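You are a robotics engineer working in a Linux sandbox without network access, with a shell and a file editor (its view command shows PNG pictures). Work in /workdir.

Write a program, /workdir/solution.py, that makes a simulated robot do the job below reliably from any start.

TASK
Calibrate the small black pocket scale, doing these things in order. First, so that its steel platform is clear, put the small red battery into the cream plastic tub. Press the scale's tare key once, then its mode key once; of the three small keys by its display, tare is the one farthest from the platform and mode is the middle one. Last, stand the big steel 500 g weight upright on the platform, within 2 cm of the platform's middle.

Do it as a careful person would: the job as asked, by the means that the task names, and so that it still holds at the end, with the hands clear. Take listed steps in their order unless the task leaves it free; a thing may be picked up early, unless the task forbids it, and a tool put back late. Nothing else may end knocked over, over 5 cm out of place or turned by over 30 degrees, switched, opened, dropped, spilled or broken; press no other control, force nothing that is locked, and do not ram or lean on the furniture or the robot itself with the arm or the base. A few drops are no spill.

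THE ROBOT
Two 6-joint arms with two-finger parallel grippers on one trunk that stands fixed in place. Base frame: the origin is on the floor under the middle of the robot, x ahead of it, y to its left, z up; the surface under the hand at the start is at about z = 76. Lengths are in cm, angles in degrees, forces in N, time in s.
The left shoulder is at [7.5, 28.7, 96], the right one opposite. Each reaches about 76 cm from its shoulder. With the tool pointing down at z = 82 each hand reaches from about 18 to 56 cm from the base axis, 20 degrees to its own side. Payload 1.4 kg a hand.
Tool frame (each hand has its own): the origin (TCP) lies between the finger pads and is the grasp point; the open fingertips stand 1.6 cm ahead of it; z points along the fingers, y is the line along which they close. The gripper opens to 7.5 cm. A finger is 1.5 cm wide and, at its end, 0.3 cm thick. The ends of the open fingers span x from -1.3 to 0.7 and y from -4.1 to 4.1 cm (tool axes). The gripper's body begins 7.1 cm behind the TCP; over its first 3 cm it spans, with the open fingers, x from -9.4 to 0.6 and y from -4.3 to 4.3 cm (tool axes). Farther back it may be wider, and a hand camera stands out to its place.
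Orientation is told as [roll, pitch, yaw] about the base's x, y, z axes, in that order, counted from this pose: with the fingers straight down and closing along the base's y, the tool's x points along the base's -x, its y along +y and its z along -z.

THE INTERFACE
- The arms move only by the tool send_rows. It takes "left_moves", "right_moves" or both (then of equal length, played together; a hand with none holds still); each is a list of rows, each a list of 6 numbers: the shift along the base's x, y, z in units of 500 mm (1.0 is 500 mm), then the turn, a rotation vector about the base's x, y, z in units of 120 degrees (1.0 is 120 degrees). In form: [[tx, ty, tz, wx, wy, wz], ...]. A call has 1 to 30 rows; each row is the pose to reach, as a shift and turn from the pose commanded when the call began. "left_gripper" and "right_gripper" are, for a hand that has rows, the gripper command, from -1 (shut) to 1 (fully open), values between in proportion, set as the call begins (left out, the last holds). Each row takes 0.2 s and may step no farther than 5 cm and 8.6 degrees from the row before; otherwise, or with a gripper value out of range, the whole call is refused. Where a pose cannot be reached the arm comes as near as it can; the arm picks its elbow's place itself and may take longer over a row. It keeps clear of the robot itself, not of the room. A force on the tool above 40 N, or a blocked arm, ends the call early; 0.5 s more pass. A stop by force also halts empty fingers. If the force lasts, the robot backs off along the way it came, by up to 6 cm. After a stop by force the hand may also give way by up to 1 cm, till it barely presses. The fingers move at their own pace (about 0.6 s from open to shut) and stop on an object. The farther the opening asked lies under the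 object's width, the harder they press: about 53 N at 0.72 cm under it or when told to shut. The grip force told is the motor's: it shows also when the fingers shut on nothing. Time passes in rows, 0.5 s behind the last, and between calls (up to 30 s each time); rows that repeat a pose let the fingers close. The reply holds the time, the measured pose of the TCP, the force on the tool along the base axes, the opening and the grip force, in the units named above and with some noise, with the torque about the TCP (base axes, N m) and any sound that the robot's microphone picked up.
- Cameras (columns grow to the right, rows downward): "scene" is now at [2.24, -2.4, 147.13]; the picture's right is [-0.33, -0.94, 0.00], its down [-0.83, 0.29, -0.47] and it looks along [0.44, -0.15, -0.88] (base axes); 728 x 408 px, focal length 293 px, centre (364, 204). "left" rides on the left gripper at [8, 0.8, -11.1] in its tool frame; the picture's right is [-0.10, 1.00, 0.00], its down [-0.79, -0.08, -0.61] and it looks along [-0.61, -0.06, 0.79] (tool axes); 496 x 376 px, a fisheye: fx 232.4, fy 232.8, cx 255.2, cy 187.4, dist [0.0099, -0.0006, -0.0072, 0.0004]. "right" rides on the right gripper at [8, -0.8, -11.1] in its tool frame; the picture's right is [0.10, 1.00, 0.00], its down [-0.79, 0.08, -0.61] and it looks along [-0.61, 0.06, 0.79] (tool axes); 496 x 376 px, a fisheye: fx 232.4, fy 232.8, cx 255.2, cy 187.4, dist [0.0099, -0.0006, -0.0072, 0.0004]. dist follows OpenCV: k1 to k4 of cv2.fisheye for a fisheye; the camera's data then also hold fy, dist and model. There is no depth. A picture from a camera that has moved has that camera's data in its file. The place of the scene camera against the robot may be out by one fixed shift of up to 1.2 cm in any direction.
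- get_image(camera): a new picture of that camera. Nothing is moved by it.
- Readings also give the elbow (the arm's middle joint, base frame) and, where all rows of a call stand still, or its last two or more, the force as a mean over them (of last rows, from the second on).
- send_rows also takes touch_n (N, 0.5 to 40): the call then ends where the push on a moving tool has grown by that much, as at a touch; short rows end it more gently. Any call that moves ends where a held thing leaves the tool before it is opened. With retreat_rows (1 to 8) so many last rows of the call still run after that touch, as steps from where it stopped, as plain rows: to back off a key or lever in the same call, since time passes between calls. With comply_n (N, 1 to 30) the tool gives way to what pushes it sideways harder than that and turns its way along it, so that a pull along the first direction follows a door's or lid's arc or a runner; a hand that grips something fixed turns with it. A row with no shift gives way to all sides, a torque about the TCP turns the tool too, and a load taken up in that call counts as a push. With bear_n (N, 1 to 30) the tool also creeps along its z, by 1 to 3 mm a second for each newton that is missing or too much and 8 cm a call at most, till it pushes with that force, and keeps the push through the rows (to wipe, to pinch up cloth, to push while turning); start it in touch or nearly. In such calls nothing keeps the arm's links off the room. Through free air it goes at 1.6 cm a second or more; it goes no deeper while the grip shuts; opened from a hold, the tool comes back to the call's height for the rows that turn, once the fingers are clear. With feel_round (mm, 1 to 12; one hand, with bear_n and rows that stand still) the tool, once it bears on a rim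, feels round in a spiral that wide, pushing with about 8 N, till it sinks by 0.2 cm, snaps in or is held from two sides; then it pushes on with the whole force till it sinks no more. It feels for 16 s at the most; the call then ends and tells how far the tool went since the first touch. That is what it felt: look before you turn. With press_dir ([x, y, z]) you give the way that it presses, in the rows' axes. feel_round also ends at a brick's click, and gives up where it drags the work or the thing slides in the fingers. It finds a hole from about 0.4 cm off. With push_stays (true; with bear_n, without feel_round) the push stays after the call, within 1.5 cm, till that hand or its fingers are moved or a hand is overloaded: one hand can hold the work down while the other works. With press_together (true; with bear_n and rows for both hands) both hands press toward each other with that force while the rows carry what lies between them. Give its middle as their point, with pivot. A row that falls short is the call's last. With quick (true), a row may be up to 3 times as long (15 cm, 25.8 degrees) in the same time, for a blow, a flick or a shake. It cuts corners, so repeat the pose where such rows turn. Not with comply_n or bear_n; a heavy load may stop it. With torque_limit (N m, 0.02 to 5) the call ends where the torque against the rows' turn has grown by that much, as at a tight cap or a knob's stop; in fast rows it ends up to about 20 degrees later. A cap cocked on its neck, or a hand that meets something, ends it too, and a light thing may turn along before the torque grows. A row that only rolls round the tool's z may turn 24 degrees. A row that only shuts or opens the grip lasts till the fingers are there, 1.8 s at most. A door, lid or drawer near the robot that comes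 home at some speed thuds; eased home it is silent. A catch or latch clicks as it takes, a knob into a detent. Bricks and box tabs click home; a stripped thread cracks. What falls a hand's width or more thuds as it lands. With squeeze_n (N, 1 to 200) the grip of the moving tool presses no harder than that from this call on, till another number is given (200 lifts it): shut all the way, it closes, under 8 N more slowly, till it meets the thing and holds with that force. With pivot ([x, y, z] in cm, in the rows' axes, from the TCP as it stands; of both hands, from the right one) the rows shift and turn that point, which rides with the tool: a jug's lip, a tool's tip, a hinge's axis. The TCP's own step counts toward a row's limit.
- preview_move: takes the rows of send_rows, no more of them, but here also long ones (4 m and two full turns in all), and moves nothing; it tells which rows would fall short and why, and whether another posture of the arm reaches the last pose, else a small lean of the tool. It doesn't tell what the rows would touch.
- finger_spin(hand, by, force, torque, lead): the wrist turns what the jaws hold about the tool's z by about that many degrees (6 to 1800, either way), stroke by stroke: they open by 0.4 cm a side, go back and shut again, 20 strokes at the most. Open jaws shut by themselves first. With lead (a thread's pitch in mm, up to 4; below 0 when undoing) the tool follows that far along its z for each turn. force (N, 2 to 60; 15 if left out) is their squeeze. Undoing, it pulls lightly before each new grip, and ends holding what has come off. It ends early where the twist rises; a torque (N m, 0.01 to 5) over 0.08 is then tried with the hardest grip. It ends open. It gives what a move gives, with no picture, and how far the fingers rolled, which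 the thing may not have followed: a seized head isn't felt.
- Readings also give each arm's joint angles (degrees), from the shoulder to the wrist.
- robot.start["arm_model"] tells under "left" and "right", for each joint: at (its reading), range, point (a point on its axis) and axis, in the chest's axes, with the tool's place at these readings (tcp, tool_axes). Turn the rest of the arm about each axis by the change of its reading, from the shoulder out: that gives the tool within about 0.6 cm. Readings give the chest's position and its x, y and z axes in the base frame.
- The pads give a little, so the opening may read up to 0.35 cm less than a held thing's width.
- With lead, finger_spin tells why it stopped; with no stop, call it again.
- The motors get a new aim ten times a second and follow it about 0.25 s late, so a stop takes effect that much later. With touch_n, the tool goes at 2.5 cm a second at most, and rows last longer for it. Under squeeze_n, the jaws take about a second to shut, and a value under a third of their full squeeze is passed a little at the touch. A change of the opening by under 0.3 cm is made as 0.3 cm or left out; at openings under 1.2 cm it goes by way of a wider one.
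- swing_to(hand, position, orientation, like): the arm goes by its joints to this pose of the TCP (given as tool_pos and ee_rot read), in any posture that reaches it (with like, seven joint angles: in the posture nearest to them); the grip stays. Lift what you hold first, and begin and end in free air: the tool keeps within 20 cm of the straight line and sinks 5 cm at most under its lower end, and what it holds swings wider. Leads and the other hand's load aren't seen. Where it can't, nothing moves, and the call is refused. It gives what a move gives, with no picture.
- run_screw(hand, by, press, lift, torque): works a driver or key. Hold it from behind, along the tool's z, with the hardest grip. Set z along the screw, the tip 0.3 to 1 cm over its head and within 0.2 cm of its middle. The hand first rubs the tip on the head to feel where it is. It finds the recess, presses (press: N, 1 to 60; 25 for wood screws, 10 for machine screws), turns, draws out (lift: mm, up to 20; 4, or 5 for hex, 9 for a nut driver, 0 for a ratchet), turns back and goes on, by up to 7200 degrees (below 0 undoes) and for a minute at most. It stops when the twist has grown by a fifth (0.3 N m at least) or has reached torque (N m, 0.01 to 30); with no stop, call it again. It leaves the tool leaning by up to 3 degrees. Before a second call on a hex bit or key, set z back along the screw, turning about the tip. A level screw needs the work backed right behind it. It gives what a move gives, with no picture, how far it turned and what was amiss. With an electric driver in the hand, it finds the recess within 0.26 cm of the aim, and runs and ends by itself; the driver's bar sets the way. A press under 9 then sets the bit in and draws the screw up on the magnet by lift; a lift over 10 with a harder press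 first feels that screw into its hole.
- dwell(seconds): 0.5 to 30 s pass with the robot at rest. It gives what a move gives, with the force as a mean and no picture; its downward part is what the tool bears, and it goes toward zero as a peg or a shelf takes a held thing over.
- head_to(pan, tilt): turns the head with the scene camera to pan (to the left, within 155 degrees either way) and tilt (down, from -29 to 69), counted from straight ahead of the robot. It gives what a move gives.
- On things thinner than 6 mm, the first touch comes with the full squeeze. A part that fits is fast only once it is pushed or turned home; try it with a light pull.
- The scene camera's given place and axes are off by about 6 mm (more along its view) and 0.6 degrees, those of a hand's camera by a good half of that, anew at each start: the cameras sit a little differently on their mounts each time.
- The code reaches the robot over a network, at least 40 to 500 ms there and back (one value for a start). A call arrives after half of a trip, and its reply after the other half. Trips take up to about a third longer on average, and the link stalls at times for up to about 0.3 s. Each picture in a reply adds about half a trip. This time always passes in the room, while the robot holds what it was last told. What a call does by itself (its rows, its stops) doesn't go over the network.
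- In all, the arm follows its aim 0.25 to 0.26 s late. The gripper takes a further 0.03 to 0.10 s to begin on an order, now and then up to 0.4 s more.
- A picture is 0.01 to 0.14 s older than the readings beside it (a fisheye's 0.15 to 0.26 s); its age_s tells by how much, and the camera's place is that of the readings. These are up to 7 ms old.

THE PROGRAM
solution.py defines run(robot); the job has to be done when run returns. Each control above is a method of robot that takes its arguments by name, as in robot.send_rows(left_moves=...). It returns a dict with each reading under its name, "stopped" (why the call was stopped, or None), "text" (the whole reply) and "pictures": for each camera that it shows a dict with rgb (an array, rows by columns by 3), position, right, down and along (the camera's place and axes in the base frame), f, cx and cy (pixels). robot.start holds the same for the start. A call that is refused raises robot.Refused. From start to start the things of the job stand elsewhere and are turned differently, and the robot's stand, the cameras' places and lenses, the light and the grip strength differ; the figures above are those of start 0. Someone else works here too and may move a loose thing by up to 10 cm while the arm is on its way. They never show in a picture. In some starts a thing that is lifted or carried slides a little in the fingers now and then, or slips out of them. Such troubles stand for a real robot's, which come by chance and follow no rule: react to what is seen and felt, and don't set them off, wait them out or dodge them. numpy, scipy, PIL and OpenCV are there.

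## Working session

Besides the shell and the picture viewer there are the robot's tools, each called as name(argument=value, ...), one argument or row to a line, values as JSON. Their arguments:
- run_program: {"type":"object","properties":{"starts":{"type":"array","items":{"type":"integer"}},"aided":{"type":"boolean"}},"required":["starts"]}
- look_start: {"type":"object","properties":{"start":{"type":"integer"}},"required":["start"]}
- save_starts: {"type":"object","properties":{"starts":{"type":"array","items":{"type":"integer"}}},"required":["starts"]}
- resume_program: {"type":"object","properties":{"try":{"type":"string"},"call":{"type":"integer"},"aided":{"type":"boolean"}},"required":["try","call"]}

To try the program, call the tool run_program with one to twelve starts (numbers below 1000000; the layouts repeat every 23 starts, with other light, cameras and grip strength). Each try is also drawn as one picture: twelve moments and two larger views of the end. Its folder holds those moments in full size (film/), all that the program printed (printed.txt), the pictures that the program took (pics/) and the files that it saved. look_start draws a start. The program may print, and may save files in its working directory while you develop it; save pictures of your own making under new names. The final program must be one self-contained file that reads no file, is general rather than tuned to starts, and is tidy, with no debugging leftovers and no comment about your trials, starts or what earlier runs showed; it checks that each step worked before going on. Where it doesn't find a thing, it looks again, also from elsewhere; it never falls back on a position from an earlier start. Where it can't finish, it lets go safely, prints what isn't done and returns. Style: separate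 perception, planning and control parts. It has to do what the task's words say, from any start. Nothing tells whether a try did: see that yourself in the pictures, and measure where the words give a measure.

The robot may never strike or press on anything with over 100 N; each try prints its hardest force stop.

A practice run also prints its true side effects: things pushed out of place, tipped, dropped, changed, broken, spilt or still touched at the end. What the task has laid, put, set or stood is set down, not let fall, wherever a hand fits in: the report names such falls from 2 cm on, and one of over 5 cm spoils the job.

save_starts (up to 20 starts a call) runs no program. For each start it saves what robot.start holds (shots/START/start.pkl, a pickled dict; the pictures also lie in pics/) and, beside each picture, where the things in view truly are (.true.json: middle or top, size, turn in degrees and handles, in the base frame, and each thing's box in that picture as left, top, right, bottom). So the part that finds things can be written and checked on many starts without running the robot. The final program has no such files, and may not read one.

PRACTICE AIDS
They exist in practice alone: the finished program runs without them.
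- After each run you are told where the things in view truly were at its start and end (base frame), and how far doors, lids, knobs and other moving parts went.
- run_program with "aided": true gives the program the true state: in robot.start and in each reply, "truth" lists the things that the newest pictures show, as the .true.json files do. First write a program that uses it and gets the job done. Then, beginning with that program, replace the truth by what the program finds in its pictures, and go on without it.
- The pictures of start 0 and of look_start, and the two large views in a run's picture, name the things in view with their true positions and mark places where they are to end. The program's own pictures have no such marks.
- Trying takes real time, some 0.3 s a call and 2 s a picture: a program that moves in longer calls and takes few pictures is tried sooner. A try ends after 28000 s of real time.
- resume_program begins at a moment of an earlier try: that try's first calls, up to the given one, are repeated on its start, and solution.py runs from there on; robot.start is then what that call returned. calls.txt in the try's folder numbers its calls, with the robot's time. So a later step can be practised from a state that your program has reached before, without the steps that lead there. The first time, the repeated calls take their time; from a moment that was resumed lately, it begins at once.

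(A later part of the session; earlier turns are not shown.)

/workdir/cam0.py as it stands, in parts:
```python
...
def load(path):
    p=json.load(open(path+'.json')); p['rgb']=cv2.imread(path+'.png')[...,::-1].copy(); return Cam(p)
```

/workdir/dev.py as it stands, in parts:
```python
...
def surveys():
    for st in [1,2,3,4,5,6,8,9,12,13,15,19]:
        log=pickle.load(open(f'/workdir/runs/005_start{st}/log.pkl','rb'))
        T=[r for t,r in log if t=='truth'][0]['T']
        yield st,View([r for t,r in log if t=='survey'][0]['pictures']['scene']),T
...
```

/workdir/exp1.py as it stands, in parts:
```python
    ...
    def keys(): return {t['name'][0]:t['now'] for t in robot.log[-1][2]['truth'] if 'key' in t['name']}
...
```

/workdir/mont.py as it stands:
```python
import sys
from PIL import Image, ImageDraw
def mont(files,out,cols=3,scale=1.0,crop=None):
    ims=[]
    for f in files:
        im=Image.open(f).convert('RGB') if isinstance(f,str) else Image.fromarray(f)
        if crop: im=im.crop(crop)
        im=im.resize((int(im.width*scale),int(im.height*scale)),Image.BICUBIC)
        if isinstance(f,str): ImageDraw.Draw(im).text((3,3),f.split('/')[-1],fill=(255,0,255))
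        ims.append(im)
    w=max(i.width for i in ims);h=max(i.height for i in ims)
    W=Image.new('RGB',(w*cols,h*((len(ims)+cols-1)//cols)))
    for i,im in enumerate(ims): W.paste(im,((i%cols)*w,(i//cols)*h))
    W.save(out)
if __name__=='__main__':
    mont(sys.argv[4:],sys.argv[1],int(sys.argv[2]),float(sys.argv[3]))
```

```bash
cd /workdir; cat src/11_scale.py src/12_things.py src/13_battery.py
```

```text
def scale_outline():
    rows = []

    def edge(start, end, z, rising, room, count):
        rows.extend([*point, z, *rising, room] for point in np.linspace(start, end, count))

    for y in np.linspace(-2.8, 2.8, 23):                                   # the panel's front
        rows.append([-5.595 + y * y / 60, y, 2.07, 1, -y / 30, 1.0])
    for side in (-1, 1):
        y = 3.05 * side
        edge((-5.2, y), (-2.9, y), 1.97, (0, -side), 1.0, 10)              # the panel's sides
        edge((-2.3, y), (0.5, y), 1.93, (0, -side), 1.0, 10)               # the platform's rails
        edge((2.2, y), (5.3, y), 1.93, (0, -side), 1.0, 10)
        y = -1.98 + 0.64 * side
        edge((-4.95, y), (-3.55, y), 2.05, (0, side), 0.15, 3)             # the ends of the keys
    edge((5.22, -2.4), (5.22, 2.4), 2.08, (-1, 0), 1.0, 18)                # the platform's back
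    edge((-5.08, -0.8), (-5.08, 2.3), 2.03, (-1, 0), 0.25, 14)             # the display
    edge((-3.37, -0.8), (-3.37, 2.3), 2.03, (1, 0), 0.25, 14)
    edge((-4.9, -1.07), (-3.5, -1.07), 1.97, (0, -1), 0.25, 7)
    edge((-4.9, 2.51), (-3.5, 2.51), 1.97, (0, 1), 0.25, 7)
    edge((-5.18, -2.35), (-5.18, -1.65), 2.05, (-1, 0), 0.15, 4)           # the row of keys
    edge((-3.35, -2.35), (-3.35, -1.65), 2.10, (1, 0), 0.15, 4)
    edge((-2.765, -2.4), (-2.765, 2.4), 2.05, (-1, 0), 0.15, 16)           # the panel's back
    rows = np.array(rows)
    rising = np.c_[rows[:, 3:5], np.zeros(len(rows))]
    return Outline(rows[:, :3], np.cross(rising, UP), rising, rows[:, 5])


SCALE_OUTLINE = scale_outline()


def scale_templates(yaw, side_wall, resolution, size):
    """Lightness and warmth of the scale from above; its wall shows shifted by side_wall."""
    count = 2 * int(8.5 * resolution) + 1
    steps = (np.arange(3 * count) - (3 * count - 1) / 2) / (3 * resolution * size)
    grid = np.dstack(np.meshgrid(steps, steps, indexing="ij"))
    axes = turned_by(yaw)[:2, :2]
    outside = np.min([np.linalg.norm(np.maximum(abs((grid - share * side_wall) @ axes)
                                                - SCALE_HALF + 1.2, 0), axis=2) - 1.2
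                      for share in (0, 0.5, 1)], axis=0)
    x, y = np.moveaxis(grid @ axes, 2, 0)
    lightness, warmth = (outside > 0) * 1.0, (outside > 0) * 1.0
    for x0, x1, y0, y1, light, warm in ((-5.5, 5.4, -3.1, 3.1, 0.8, 0),         # steel top
                                        (-2.5, 5.3, -2.75, 2.75, 0.7, 0),       # platform
                                        (-5.1, -3.3, -1.1, 2.55, 0.55, 1.2),    # display
                                        (-5.2, -3.3, -2.65, -1.35, 0.35, 0)):   # keys
        part = (x > x0) & (x < x1) & (y > y0) & (y < y1)
        lightness[part], warmth[part] = light, warm
    window, *layers = (cv2.resize(layer, (count, count), interpolation=cv2.INTER_AREA)
                       for layer in ((outside < 1) * 1.0, lightness, warmth))
    layers = [(layer - np.average(layer, weights=window)) * window for layer in layers]
    return [2 * layer / abs(layer).sum() for layer in layers]


def match_scale(view, middle, half, yaws, sizes=(1.0,)):
    """Rough poses of the scale, as (likeness, pose), the likeliest first."""
    z = TABLE_Z + 2.0
    top = TopView(view, middle, half, z, 3.5)
    grey = top.rgb.mean(2)
    usual = top.seen > 0.5
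    if usual.mean() < 0.05:
        return []
    lightness = np.clip(1 + np.log((grey + 1) / (np.percentile(grey[usual], 75) + 1)) / np.log(6), 0, 1)
    warmth = (top.rgb[..., 0] - top.rgb[..., 2]) / (top.rgb[..., 0] + top.rgb[..., 2] + 40)
    warmth = np.clip(warmth / max(np.percentile(warmth[usual], 75), 0.05), 0, 1.3)
    lightness[~usual], warmth[~usual] = 0.7, 0.5
    eye = view.pose[0]
    side_wall = (eye - middle)[:2] * 1.7 / (eye[2] - TABLE_Z)
    matches = []
    for size in sizes:
        for yaw in yaws:
            light, warm = scale_templates(yaw, side_wall, top.resolution, size)
            response = correlate(lightness, light) + 0.5 * correlate(warmth, warm)
            best = np.unravel_index(response.argmax(), response.shape)
            position = eye + (top.points[best] - eye) / size - (z - TABLE_Z) * UP
            matches.append((response[best], (position, turned_by(yaw))))
    return sorted(matches, key=lambda match: -match[0])


def find_scale(view, expected, search=True):
    """The scale's full pose in a hand's picture, or None. It may have been moved."""
    image = view.brightness()

    def fitted(pose):
        fit = fit_outline(view, image, SCALE_OUTLINE, pose, (0.7, 0.4, 0.25, 0.15, 0.12), 8,
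                          [0.02] * 3 + [3] * 3)
        level = fit.pose[1][2, 2] > np.cos(np.radians(10)) and abs(fit.pose[0][2] - TABLE_Z) < 3
        return fit.pose if level and fit.score > 0.75 and fit.visible > 0.4 else None

    pose = fitted(expected)
    for spread in (15, 180) if search else ():
        if pose is None:
            yaws = bearing(expected[1][:, 0]) + np.radians(np.arange(-spread, spread + 1, 7.5))
            sizes = (0.9, 1.0, 1.1) if spread < 180 else (1.0,)
            guesses = match_scale(view, expected[0], 17, yaws, sizes)[:4]
            pose = next(filter(None, (fitted(guess) for _, guess in guesses)), None)
    return pose


def ground_grid(middle, half, step):
    steps = np.arange(-half, half + step / 2, step)
    x, y = np.meshgrid(middle[0] + steps, middle[1] + steps, indexing="ij")
    return np.dstack([x, y, np.full_like(x, TABLE_Z)])


def best_places(places, likeness, least):
    """The local maxima of a likeness that reach least, the likeliest first."""
    tops = (likeness == maximum_filter(likeness, 9)) & (likeness >= least)
    return list(places[tops][np.argsort(-likeness[tops])])


def greyness(view, middle):
    """0 where a picture is as warm as the wooden top round middle, 1 where it is grey as steel."""
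    logs = np.log(view.rgb + 8.0)
    warmth = gaussian_filter(logs[..., 0] - logs[..., 2], 0.6)
    values, seen = view.sample(warmth, ground_grid(middle, 16, 1.0))
    wood = np.percentile(values[seen], 60) if seen.any() else np.median(warmth)
    return np.clip((wood - warmth) / 0.38, 0, 1)


def arc(radius, z, first, last, count):
    angles = np.radians(np.linspace(first, last, count))
    return np.c_[radius * np.cos(angles), radius * np.sin(angles), np.full(count, z)]


def facing(view, places, points):
    """Points round each place, in a frame whose x points from there towards the camera."""
    towards = unit((view.pose[0] - places) * [1, 1, 0])[..., None, :]
    return (places[..., None, :] + points[:, :1] * towards + points[:, 1:2] * np.cross(UP, towards)
            + points[:, 2:] * UP)


def seen_mean(values, seen):
    """The mean of what is in view; where most is hidden, it counts for less."""
    return (values * seen).sum(-1) / np.maximum(seen.sum(-1), 0.7 * seen.shape[-1])


def round_outline(points, outward, room):
    radial = unit(points * [1, 1, 0])
    return Outline(points, np.cross(UP, radial), radial * np.reshape(outward, (-1, 1)), room)


def best_fit(fits, least):
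    """The place of the best fit, if that is good enough. Fitting ends at a very good one."""
    best = None
    for fit in fits:
        if fit.score >= (best.score if best else least) and fit.visible > 0.5:
            best = fit
            if fit.score > 0.8:
                break
    return best


def match_tub(view, middle, half):
    """How much places look like the tub: a thin pale rim round a dim inside, half as warm as wood."""
    places, circle = ground_grid(middle, half, 0.5), arc(1.0, 0.0, 0, 345, 24)
    logs = np.log(view.brightness() + 8)
    size = 2 * int(0.2 * view.pixels_per_cm(middle) + 0.7) + 1
    ridges = maximum_filter(cv2.morphologyEx(logs, cv2.MORPH_TOPHAT, np.ones((size + 2,) * 2)), size)

    def ring(image, radius):
        return view.sample(image, places[..., None, :] + radius * circle + TUB_HEIGHT * UP)

    (core, _), (outside, _), (rim, seen), (plain, _) = (
        ring(logs, 1.6), ring(logs, 4.2), ring(ridges, TUB_RADIUS), ring(ridges, 2.4))
    shape = seen_mean(np.tanh((rim - plain) / 0.06) + np.tanh((outside - core) / 0.15), seen) / 2
    grey = seen_mean(*ring(greyness(view, middle), 2.2))
    return places, shape - 2 * np.maximum(abs(grey - 0.45) - 0.25, 0)


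def find_tub(view, expected, half=14):
    """The place of the tub's foot in a hand's picture, or None."""
    points = np.vstack([arc(TUB_RADIUS + side * 0.06, TUB_HEIGHT, 0, 354, 60) for side in (-1, 1)])
    outline = round_outline(points, np.repeat([1, -1], 60), np.repeat([1.0, 0.2], 60))
    image = view.brightness()
    return best_fit((fit_outline(view, image, outline, (place, np.eye(3)), (0.7, 0.5, 0.2, 0.15), 3,
                                 [0.02, 0.02, 1.0] + [1e4] * 3, tolerance=1.0)
                     for place in best_places(*match_tub(view, expected, half), 0.3)[:6]), 0.55)


def match_weight(view, middle, half):
    """Places that look like the weight: a grey knob and shoulder on a wall that mirrors the top."""
    places, grey = ground_grid(middle, half, 0.5), greyness(view, middle)
    steel = np.vstack([arc(0.5, 6.6, 0, 270, 4), arc(1.2, 6.5, 0, 320, 9), arc(1.6, 4.9, -75, 75, 7)])
    beside = np.vstack([arc(2.4, 6.3, 100, 260, 9), arc(2.6, 4.2, -100, 100, 11)])
    inner, (outer, seen) = (view.sample(grey, facing(view, places, points)) for points in (steel, beside))
    top = seen_mean(*inner) - seen_mean(outer, seen) - 0.5 * (1 - seen.mean(-1))
    logs, wall = np.log(view.brightness() + 8), np.array([[1.9, 0.0, z] for z in (1.0, 2.0, 3.0)])
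    left, centre, right = (view.sample(logs, facing(view, places, wall + [0, y, 0]))[0]
                           for y in (3.0, 0.0, -3.0))
    shade = np.tanh((np.minimum(left, right) - centre) / 0.15).mean(-1)
    return places, top + 0.2 * shade


def find_weight(view, expected, half=14):
    """The place of the standing weight's foot in a hand's picture, or None."""
    points = np.vstack([arc(1.79, 4.6, -95, 95, 24), arc(1.55, 6.35, 100, 260, 20)])
    outline = round_outline(points, -np.ones(len(points)), np.ones(len(points)))
    image = greyness(view, expected)
    return best_fit((fit_outline(view, image, outline, (place, turned_by(bearing(view.pose[0] - place))),
                                 (0.6, 0.35, 0.2), 0.12, [0.02, 0.02, 2.0] + [1e4] * 3, tolerance=1.2)
                     for place in best_places(*match_weight(view, expected, half), 0.45)[:4]), 0.62)


@dataclass
class Battery:
    red_middle: np.ndarray
    axis: np.ndarray
    cap_ahead: float       # evidence that the pale cap is at the end that axis points to
    on_scale: bool

    @property
    def middle(self):
        return self.red_middle + self.axis * np.tanh(self.cap_ahead) * BATTERY_CAP_LENGTH / 2


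def redness(view):
    red, green, blue = np.moveaxis(np.log(view.rgb + 20.0), 2, 0)
    value = red - green - 0.5 * np.maximum(green - blue, 0)
    return (value - np.median(value)) * ~view.hidden


def red_patches(view, ppc):
    """The outlines of the red patches in a picture, with the lettering on them filled in."""
    size = int(0.5 * ppc) | 1
    red = (gaussian_filter(redness(view), 0.6) > min(0.28, 0.05 * ppc)).astype(np.uint8)
    red = cv2.morphologyEx(red, cv2.MORPH_CLOSE, cv2.getStructuringElement(cv2.MORPH_ELLIPSE, (size, size)))
    outlines = cv2.findContours(red, cv2.RETR_EXTERNAL, cv2.CHAIN_APPROX_NONE)[0]
    return [outline[:, 0].astype(float) for outline in outlines if cv2.contourArea(outline) > 0.4 * ppc ** 2]


def cap_evidence(view, middle, axis):
    """Above 0 if the end that axis points to looks more like the pale cap than the other end."""
    logs = np.log(view.rgb + 20.0)
    side, top = np.cross(UP, axis), middle + 0.2 * UP

    def colour(along, across=0.0):
        points = [top + (along + a) * axis + (across + b) * side for a in (-0.15, 0, 0.15) for b in (-0.15, 0, 0.15)]
        return np.array([np.median(view.sample(logs[..., c], np.array(points))[0]) for c in range(3)])

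    white = colour(0.0)[0]

    def likeness(along):
        end = colour(along)
        standing_out = min(abs(end - colour(along, across)).mean() for across in (-1.0, 1.0))
        return min(standing_out, 0.3) - min(abs(end - white).mean(), 0.5) - min(end[0] - end[2], 0.3)

    reach = BATTERY_RED_LENGTH / 2 + 0.45
    return 4 * (likeness(reach) - likeness(-reach))


def find_battery(view, scale, near, within_cm):
    """The red battery nearest to a place, lying on the scale or on the table, or None."""
    found = []
    for patch in red_patches(view, view.pixels_per_cm(near)):
        on_top = view.on_plane(patch, TABLE_Z + SCALE_TOP + BATTERY_RADIUS)
        on_scale = bool((abs(within(scale, on_top.mean(0))[:2]) < SCALE_HALF - 0.1).all())
        points = on_top if on_scale else view.on_plane(patch, TABLE_Z + BATTERY_RADIUS)
        moments = cv2.moments(cv2.convexHull(points[:, :2].astype(np.float32)))
        axis = heading(np.arctan2(2 * moments["mu11"], moments["mu20"] - moments["mu02"]) / 2)
        length, width = np.ptp(points @ axis), np.ptp(points @ np.cross(UP, axis))
        if 2.3 < length < 5.0 and 0.5 < width < min(2.4, 0.7 * length):
            middle = at_height(np.array([moments["m10"], moments["m01"]]) / moments["m00"], points[0, 2])
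            if ground_distance(middle, near) < within_cm:
                found.append(Battery(middle, axis, cap_evidence(view, middle, axis), on_scale))
    return min(found, key=lambda battery: ground_distance(battery.red_middle, near), default=None)
```

```bash
cd /workdir; cat src/20_kin.py src/30_hand.py; cat exp1.py rec.py dev.py
```

```text
# ----------------------------------------------------------------------------------------------
# Planning: which hand, in which posture
# ----------------------------------------------------------------------------------------------

class Kinematics:
    """One arm's six joints."""
    JOINTS = [0, 1, 3, 4, 5, 6]

    def __init__(self, start, side):
        model = start["arm_model"][side]
        chest = np.array(start["chest position"], float), np.array(start["chest axes"], float).T
        self.home = np.radians(model["at"])[self.JOINTS]
        self.limits = np.radians(model["range"])[self.JOINTS].T
        self.points = placed(chest, model["point"])[self.JOINTS]
        self.axes = unit((np.array(model["axis"]) @ chest[1].T)[self.JOINTS])
        tool_axes = Rotation.from_matrix(np.array(model["tool_axes"]).T).as_matrix()
        self.tool = composed(chest, (np.array(model["tcp"], float), tool_axes))
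        self.shoulder = self.points[0]

    def chain(self, joints):
        """The tool's pose, and its shift and turn for a turn of each joint."""
        link, points, axes = (np.zeros(3), np.eye(3)), [], []
        for point, axis, angle in zip(self.points, self.axes, joints - self.home):
            points.append(placed(link, point))
            axes.append(link[1] @ axis)
            turn = rotation(axis * angle)
            link = composed(link, (point - turn @ point, turn))
        tool = composed(link, self.tool)
        return tool, np.vstack([np.cross(axes, tool[0] - points).T, np.transpose(axes)])

    def pose(self, joints):
        return self.chain(joints)[0]

    def solve(self, pose, seed):
        """The joint angles near seed that give a pose, and whether they do."""
        joints, weights = np.array(seed), np.array([1, 1, 1, 20, 20, 20])
        for _ in range(30):
            now, jacobian = self.chain(joints)
            error = weights * np.r_[pose[0] - now[0], rotation_vector(pose[1] @ now[1].T)]
            if np.linalg.norm(error) < 2e-3:
                return joints, True
            jacobian = weights[:, None] * jacobian
            step = np.linalg.solve(jacobian.T @ jacobian + 0.3 * np.eye(6), jacobian.T @ error)
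            joints = np.clip(joints + step * min(1, 0.4 / abs(step).max()), *self.limits)
        return joints, False


def tool_axes(yaw, pitch, roll=0.0):
    """Fingers that lean by pitch towards the heading yaw and by roll to its left."""
    return turned_by(yaw) @ rotation([roll, 0, 0]) @ rotation([0, -pitch, 0]) @ FINGERS_DOWN


def tool_pose(point, axes, tool_point=TIP_EDGE):
    """The tool's pose that puts one of its points at the given place."""
    return point - axes @ tool_point, axes


# ----------------------------------------------------------------------------------------------
# Control
# ----------------------------------------------------------------------------------------------

class Hand:
    """One arm with its gripper and camera.

    The joints read a few degrees off: every sight of the level scale corrects these offsets, and
    all poses here are the corrected ones. Friction holds each joint behind its command by up to
    its dead band, so the rows that are sent lead each joint by as much.
    """
    DEAD_BAND = np.radians([0.25, 0.9, 0.55, 0.45, 0.2, 0.2])
    OFFSET_SHARE = np.array([0.0, 0.4, 0.5, 1.0, 1.0, 0.0])
    ROW_SHIFT, ROW_TURN = 2.5, np.radians(4.5)

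    def __init__(self, robot, side):
        self.robot, self.side = robot, side
        self.kinematics = Kinematics(robot.start, side)
        self.offsets = np.zeros(6)
        self.lead = np.zeros(6)
        self._read(robot.start)
        self.read_mount = relative(self.kinematics.pose(self.joints),
                                   camera_pose(robot.start["pictures"][side]))
        self.mount = self.read_mount
        self.mount_checked = False

    def _read(self, reply):
        angles = Rotation.from_euler("xyz", reply[f"{self.side}_ee_rot"], degrees=True)
        pose = np.array(reply[f"{self.side}_tool_pos"], float), angles.as_matrix() @ FINGERS_DOWN
        seed = np.radians(reply[f"{self.side}_joint angles"])[Kinematics.JOINTS]
        self.joints = self.kinematics.solve(pose, seed)[0]
        self.opening = reply[f"{self.side}_width"]
        self.force = np.array(reply[f"{self.side}_ft_force"], float)

    @property
    def pose(self):
        return self.kinematics.pose(self.joints + self.offsets)

    def _send(self, rows, **options):
        reply = self.robot.send_rows(**{f"{self.side}_moves": rows}, **options)
        self._read(reply)
        return reply["stopped"]

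    def _row(self, start, end):
        turn = np.degrees(rotation_vector(end[1] @ start[1].T))
        return [float(value) for value in np.r_[(end[0] - start[0]) / 50, turn / 120]]

    def move(self, target, step=ROW_SHIFT, **options):
        """Go straight to a pose. Gives the reason if the robot stopped on the way."""
        start = self.pose
        turn = np.linalg.norm(rotation_vector(target[1] @ start[1].T))
        count = int(max(np.linalg.norm(target[0] - start[0]) / step, turn / self.ROW_TURN)) + 1
        for shares in np.array_split(np.linspace(0, 1, count + 1)[1:], -(-count // 28)):
            stopped = self._follow([between(start, target, share) for share in shares], options)
            if stopped:
                return stopped
        return None

    def _follow(self, poses, options):
        before, joints, lead = self.joints, self.joints, self.lead
        commanded = self.kinematics.pose(joints + lead)
        rows = []
        for pose in poses:
            aim = self.kinematics.solve(pose, joints + self.offsets)[0] - self.offsets
            lead = np.clip(lead + 20 * (aim - joints), -self.DEAD_BAND, self.DEAD_BAND)
            joints = aim
            rows.append(self._row(commanded, self.kinematics.pose(joints + lead)))
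        stopped = self._send(rows, **options)
        self.plan = before, self.lead, joints, lead
        self.lead = np.clip(lead + joints - self.joints, -self.DEAD_BAND, self.DEAD_BAND)
        return stopped

    def grip(self, opening, **options):
        command = float(np.clip(2 * opening / FULL_OPENING - 1, -1, 1))
        return self._send([[0.0] * 6] * 3, **{f"{self.side}_gripper": command}, **options)

    def look(self):
        picture = self.robot.get_image(camera=self.side)["pictures"][self.side]
        tool = composed(camera_pose(picture), relative(self.read_mount, (np.zeros(3), np.eye(3))))
        self.joints = self.kinematics.solve(tool, self.joints)[0]
        view = View(picture, composed(self.pose, self.mount))
        if not self.mount_checked and self.opening > FULL_OPENING - 0.3:
            fingers = find_fingers(view, self.pose, self.opening)
            if fingers.score > 0.8:
                self.mount, self.mount_checked = relative(fingers.pose, view.pose), True
                view.pose = composed(self.pose, self.mount)
        view.hide_hand(self.pose, self.opening)
        return view

    def level(self, view, scale):
        """Correct the joints' offsets so that the scale stands level on the table in this view."""
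        seen = relative(self.pose, scale)
        self.innov = None
        for _ in range(2):
            tool, jacobian = self.kinematics.chain(self.joints + self.offsets)
            scale = composed(tool, seen)
            platform, normal = placed(scale, PLATFORM), scale[1][:, 2]
            shifts, turns = jacobian[:3].T, jacobian[3:].T
            slope = np.c_[np.cross(turns, normal)[:, :2],
                          (shifts + np.cross(turns, platform - tool[0]))[:, 2]].T
            error = np.r_[-normal[:2], TABLE_Z + SCALE_TOP - platform[2]]
            if self.innov is None: self.innov = error
            self.offsets += self.OFFSET_SHARE * (np.linalg.pinv(slope * self.OFFSET_SHARE) @ error)
        view.pose = composed(self.pose, self.mount)
        return composed(self.pose, seen)


def run(robot):
    np.set_printoptions(precision=2,suppress=True,linewidth=200)
    T={t['name']:t for t in robot.start['truth']}; sc=T['pocket scale']
    scale=(np.array(sc['centre'][:2]+[76.]),turned_by(np.radians(sc['yaw']+90)))
    L,R=Hand(robot,'left'),Hand(robot,'right')
    L.move((np.array([26.,32,101]),FINGERS_DOWN))
    axes=tool_axes(bearing(scale[1][:,0]),np.radians(30))
    R.move(tool_pose(placed(scale,KEYS['tare']+[0,0,9]),axes))
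    def look():
        nonlocal scale
        v=R.look(); p=find_scale(v,scale)
        if p is None: print('none'); return
        scale=R.level(v,p); return within(scale,placed(R.pose,TIP_EDGE))-KEYS['tare']
    def keys(): return {t['name'][0]:t['now'] for t in robot.log[-1][2]['truth'] if 'key' in t['name']}
    look()
    axes=tool_axes(bearing(scale[1][:,0]),np.radians(30))
    R.grip(0)
    R.move(tool_pose(placed(scale,KEYS['tare']+[0,0,3]),axes))
    L.move(tool_pose(placed(scale,KEYS['tare']+[-1,13,7]),tool_axes(np.radians(-80),np.radians(5))))
    K=np.array([80,80,80,30,15,15.])*100
    for u in (0.05,.2,.35,.5,.65,.8,.95,1.1):
        for h in (2,1,.45):
            R.move(tool_pose(placed(scale,KEYS['tare']+[u+.15,0.1,h]),axes),step=.5); look()
        qc=R.joints+R.lead; J=R.kinematics.chain(R.joints)[1]; dq=(J[:3].T@[0,0,-1.])/K; out=[]
        for f in (5,9):
            R._send([R._row(R.kinematics.pose(qc),R.kinematics.pose(qc+f*dq*i/5)) for i in range(1,6)]); qc=qc+f*dq
            t=robot.log[-1][2]['text']; snd=[l for l in t.split('\n') if 'sound' in l or 'click' in l or 'hear' in l]
            tip=look(); k=keys(); L.look(); k.update(keys()); out+=[tip,R.force[2],list(k.items()),snd]
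        print(*out)
        R._send([R._row(R.kinematics.pose(qc),R.kinematics.pose(qc-f*dq)) for f in (8,16,22)]); R.lead=-np.sign(dq)*R.DEAD_BAND
        R.move(tool_pose(placed(scale,KEYS['tare']+[u,0,3.5]),axes)); look()
# ---- development recorder
import pickle as _pk
class _Rec:
    def __init__(s,r): s._r=r; s.start=r.start; s.Refused=r.Refused; s.log=[('start',{},r.start)]
    def __getattr__(s,n):
        f=getattr(s._r,n)
        def g(**k):
            r=f(**k); s.log.append((n,k,r)); return r
        return g
    def note(s,tag,**k): s.log.append(('note',tag,k))
_run=run
def run(robot):
    r=_Rec(robot)
    try: _run(r)
    finally: _pk.dump(r.log,open('log.pkl','wb'))
import glob,pickle,time,sys
exec(''.join(open(f).read() for f in sorted(glob.glob('/workdir/src/*.py'))))
from mont import mont
np.set_printoptions(precision=2,suppress=True,linewidth=200)
class Fake:
    def __init__(s,st): s.start=st
    def get_image(s,camera): return s.img
def loadlog(run): return pickle.load(open(glob.glob(f'/workdir/runs/{run}')[0]+'/log.pkl','rb'))
def replay(run,sides=('left','right')):
    """yields (index, hand, view, reply) for hand pictures"""
    log=loadlog(run); fk=Fake(log[0][2]); H={h:Hand(fk,h) for h in ('left','right')}
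    for i,(n,k,r) in enumerate(log):
        if n=='note': continue
        if 'time' in r:
            for h in H: H[h]._read(r)
        if n=='get_image' and k['camera'] in sides:
            fk.img=r; h=H[k['camera']]; yield i,h,h.look(),r
def zoom(v,centre,half,k,marks=()):
    o=np.asarray(centre)-half; M=np.array([[k,0,-o[0]*k],[0,k,-o[1]*k]],float)
    im=cv2.warpAffine(v.rgb,M,(2*half*k,2*half*k),flags=cv2.INTER_CUBIC)
    for pts,col in marks:
        for a in np.reshape(pts,(-1,2)): cv2.circle(im,tuple(np.round((a-o)*k).astype(int)),2,col,-1)
    return im
def truescale(log):
    T={t['name']:t for t in log[0][2]['truth']}; sc=T['pocket scale']
    return (np.array(sc['centre'][:2]+[76.]),turned_by(np.radians(sc['yaw']+90)))
def surveys():
    for st in [1,2,3,4,5,6,8,9,12,13,15,19]:
        log=pickle.load(open(f'/workdir/runs/005_start{st}/log.pkl','rb'))
        T=[r for t,r in log if t=='truth'][0]['T']
        yield st,View([r for t,r in log if t=='survey'][0]['pictures']['scene']),T
def handviews(tags):
  for st in [1,2,3,4,5,6,8,9,12,13,15,19]:
    log=pickle.load(open(f'/workdir/runs/005_start{st}/log.pkl','rb'))
    fk=Fake(log[0][1]); H={h:Hand(fk,h) for h in ('left','right')}
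    T=[r for t,r in log if t=='truth'][0]['T']; sc=T['pocket scale']
    exp=(np.array(sc['centre'][:2]+[76.]),turned_by(np.radians(sc['yaw']+90))); first={'left':1,'right':1}
    for tag,r in log[1:]:
        if 'time' in r: last=r
        for h in r.get('pictures',{}):
            if h=='scene': continue
            H[h]._read(last); fk.img=r; v=H[h].look(); p=None
            if tag=='bat' or (tag=='scale' and first[h]):
                first[h]=0; p=find_scale(v,exp)
                if p is not None: p=H[h].level(v,p)
            if tag in tags: yield st,tag,H[h],v,{**T,**{t['name']:t for t in r['truth'] if t['name']!='battery' or t['centre'][2]>78.3}},p,exp
```

View /workdir/start0/pics/000_scene.png

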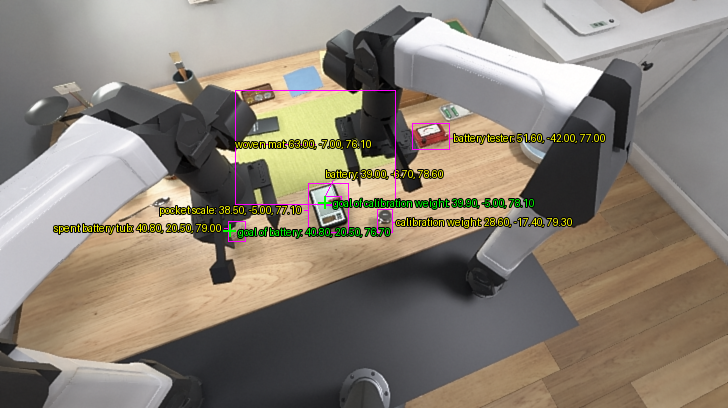

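```bash
cd /workdir; python -c "
exec(open('dev.py').read())
import json
st=pickle.load(open('shots/0/start.pkl','rb'))
print(st.keys())
m=st['arm_model']['right']
for k,v in m.items(): print(k,v)
print(st['head pan, tilt'] if 'head pan, tilt' in st else None)
for st,v,T in surveys():
    if st in (1,4):
        for n,t in T.items(): print(n,{k:x for k,x in t.items() if k in('centre','size','yaw','top')})
"; ls runs; ls runs/009*
```

```text
dict_keys(['stopped', 'text', 'time', 'left_tool_pos', 'left_ee_rot', 'left_ft_force', 'left_moment', 'left_width', 'left_grip_force', 'left_joint angles', 'left_elbow', 'right_tool_pos', 'right_ee_rot', 'right_ft_force', 'right_moment', 'right_width', 'right_grip_force', 'right_joint angles', 'right_elbow', 'chest position', 'chest axes', 'head pan, tilt', 'pictures', 'arm_model'])
at [26.67, 8.19, 0.0, 88.62, 83.65, 89.61, 26.07]
range [[-148.0, 173.0], [-88.0, 118.0], [0.0, 0.0], [2.0, 175.0], [-88.0, 88.0], [2.0, 178.0], [-118.0, 118.0]]
point [[6.0, -30.0, -4.09], [7.79, -29.1, 0.0], [7.79, -29.1, 0.0], [11.15, -27.41, 26.13], [33.52, -16.17, 29.19], [37.0, -14.43, 21.76], [33.43, -16.19, 18.26]]
axis [[0.0, 0.0, 1.0], [-0.4489, 0.8936, 0.0], [0.0, 0.0, 0.0], [-0.4489, 0.8936, 0.0], [-0.4489, 0.8936, 0.0], [-0.8936, -0.4488, 0.008], [-0.0102, 0.0025, -0.9999]]
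slides [False, False, False, False, False, False, False]
tcp [28.9, -16.21, 5.2]
tool_axes [[-0.9999, -0.0105, 0.0102], [-0.0105, 0.9999, 0.0026], [-0.0102, 0.0025, -0.9999]]
[-19.4, 62.2]
battery {'centre': [47.7, 2.0, 78.6], 'size': [4.4, 1.0, 1.0], 'yaw': -158.0}
spent battery tub {'centre': [38.2, 10.9, 79.0], 'size': [7.2, 7.0, 6.0], 'yaw': -72.0}
calibration weight {'centre': [44.0, -13.4, 79.3], 'size': [3.8, 3.8, 6.6], 'yaw': -164.0}
pocket scale platform {'top': [44.9, 0.0, 78.1], 'size': [5.5, 7.8], 'yaw': -90.0}
pocket scale {'centre': [43.5, 0.0, 77.1], 'size': [7.7, 12.7, 2.1], 'yaw': -90.0}
weighing dish {'centre': [55.5, 27.5, 77.1], 'size': [6.8, 6.8, 2.1], 'yaw': -90.0}
tester slider {'centre': [54.4, -33.7, 77.7]}
battery tester {'centre': [56.6, -37.0, 77.0], 'size': [9.6, 6.6, 2.0], 'yaw': -90.0}
small weighing dish {'centre': [65.0, 27.5, 76.8], 'size': [5.6, 5.6, 1.7], 'yaw': -90.0}
wash bowl {'centre': [40.0, -65.5, 78.8], 'size': [15.6, 15.2, 5.6], 'yaw': -90.0}
teaspoon {'centre': [60.0, 47.0, 76.7], 'size': [14.0, 2.9, 1.4], 'yaw': -82.0}
battery {'centre': [31.9, -25.9, 78.6], 'size': [4.4, 1.0, 1.0], 'yaw': -61.0}
spent battery tub {'centre': [42.1, -9.3, 79.0], 'size': [7.2, 7.0, 6.0], 'yaw': -25.0}
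calibration weight {'centre': [24.0, -44.0, 79.3], 'size': [3.8, 3.8, 6.6], 'yaw': 144.0}
pocket scale platform {'top': [35.3, -28.2, 78.1], 'size': [5.5, 7.8], 'yaw': -135.0}
pocket scale {'centre': [34.3, -27.2, 77.1], 'size': [7.7, 12.7, 2.1], 'yaw': -135.0}
tester slider {'centre': [18.2, -58.8, 77.7]}
woven mat {'centre': [50.2, -46.0, 76.1]}
battery tester {'centre': [17.4, -62.6, 77.0], 'size': [9.6, 6.6, 2.0], 'yaw': -135.0}
003_start0
004_start0
005_start1
005_start12
005_start13
005_start15
005_start19
005_start2
005_start3
005_start4
005_start5
005_start6
005_start8
005_start9
006_start1
007_start1
007_start2
008_start1
008_start2
009_start6
calls.txt
film
film.png
log.pkl
pics
printed.txt
solution.py
```

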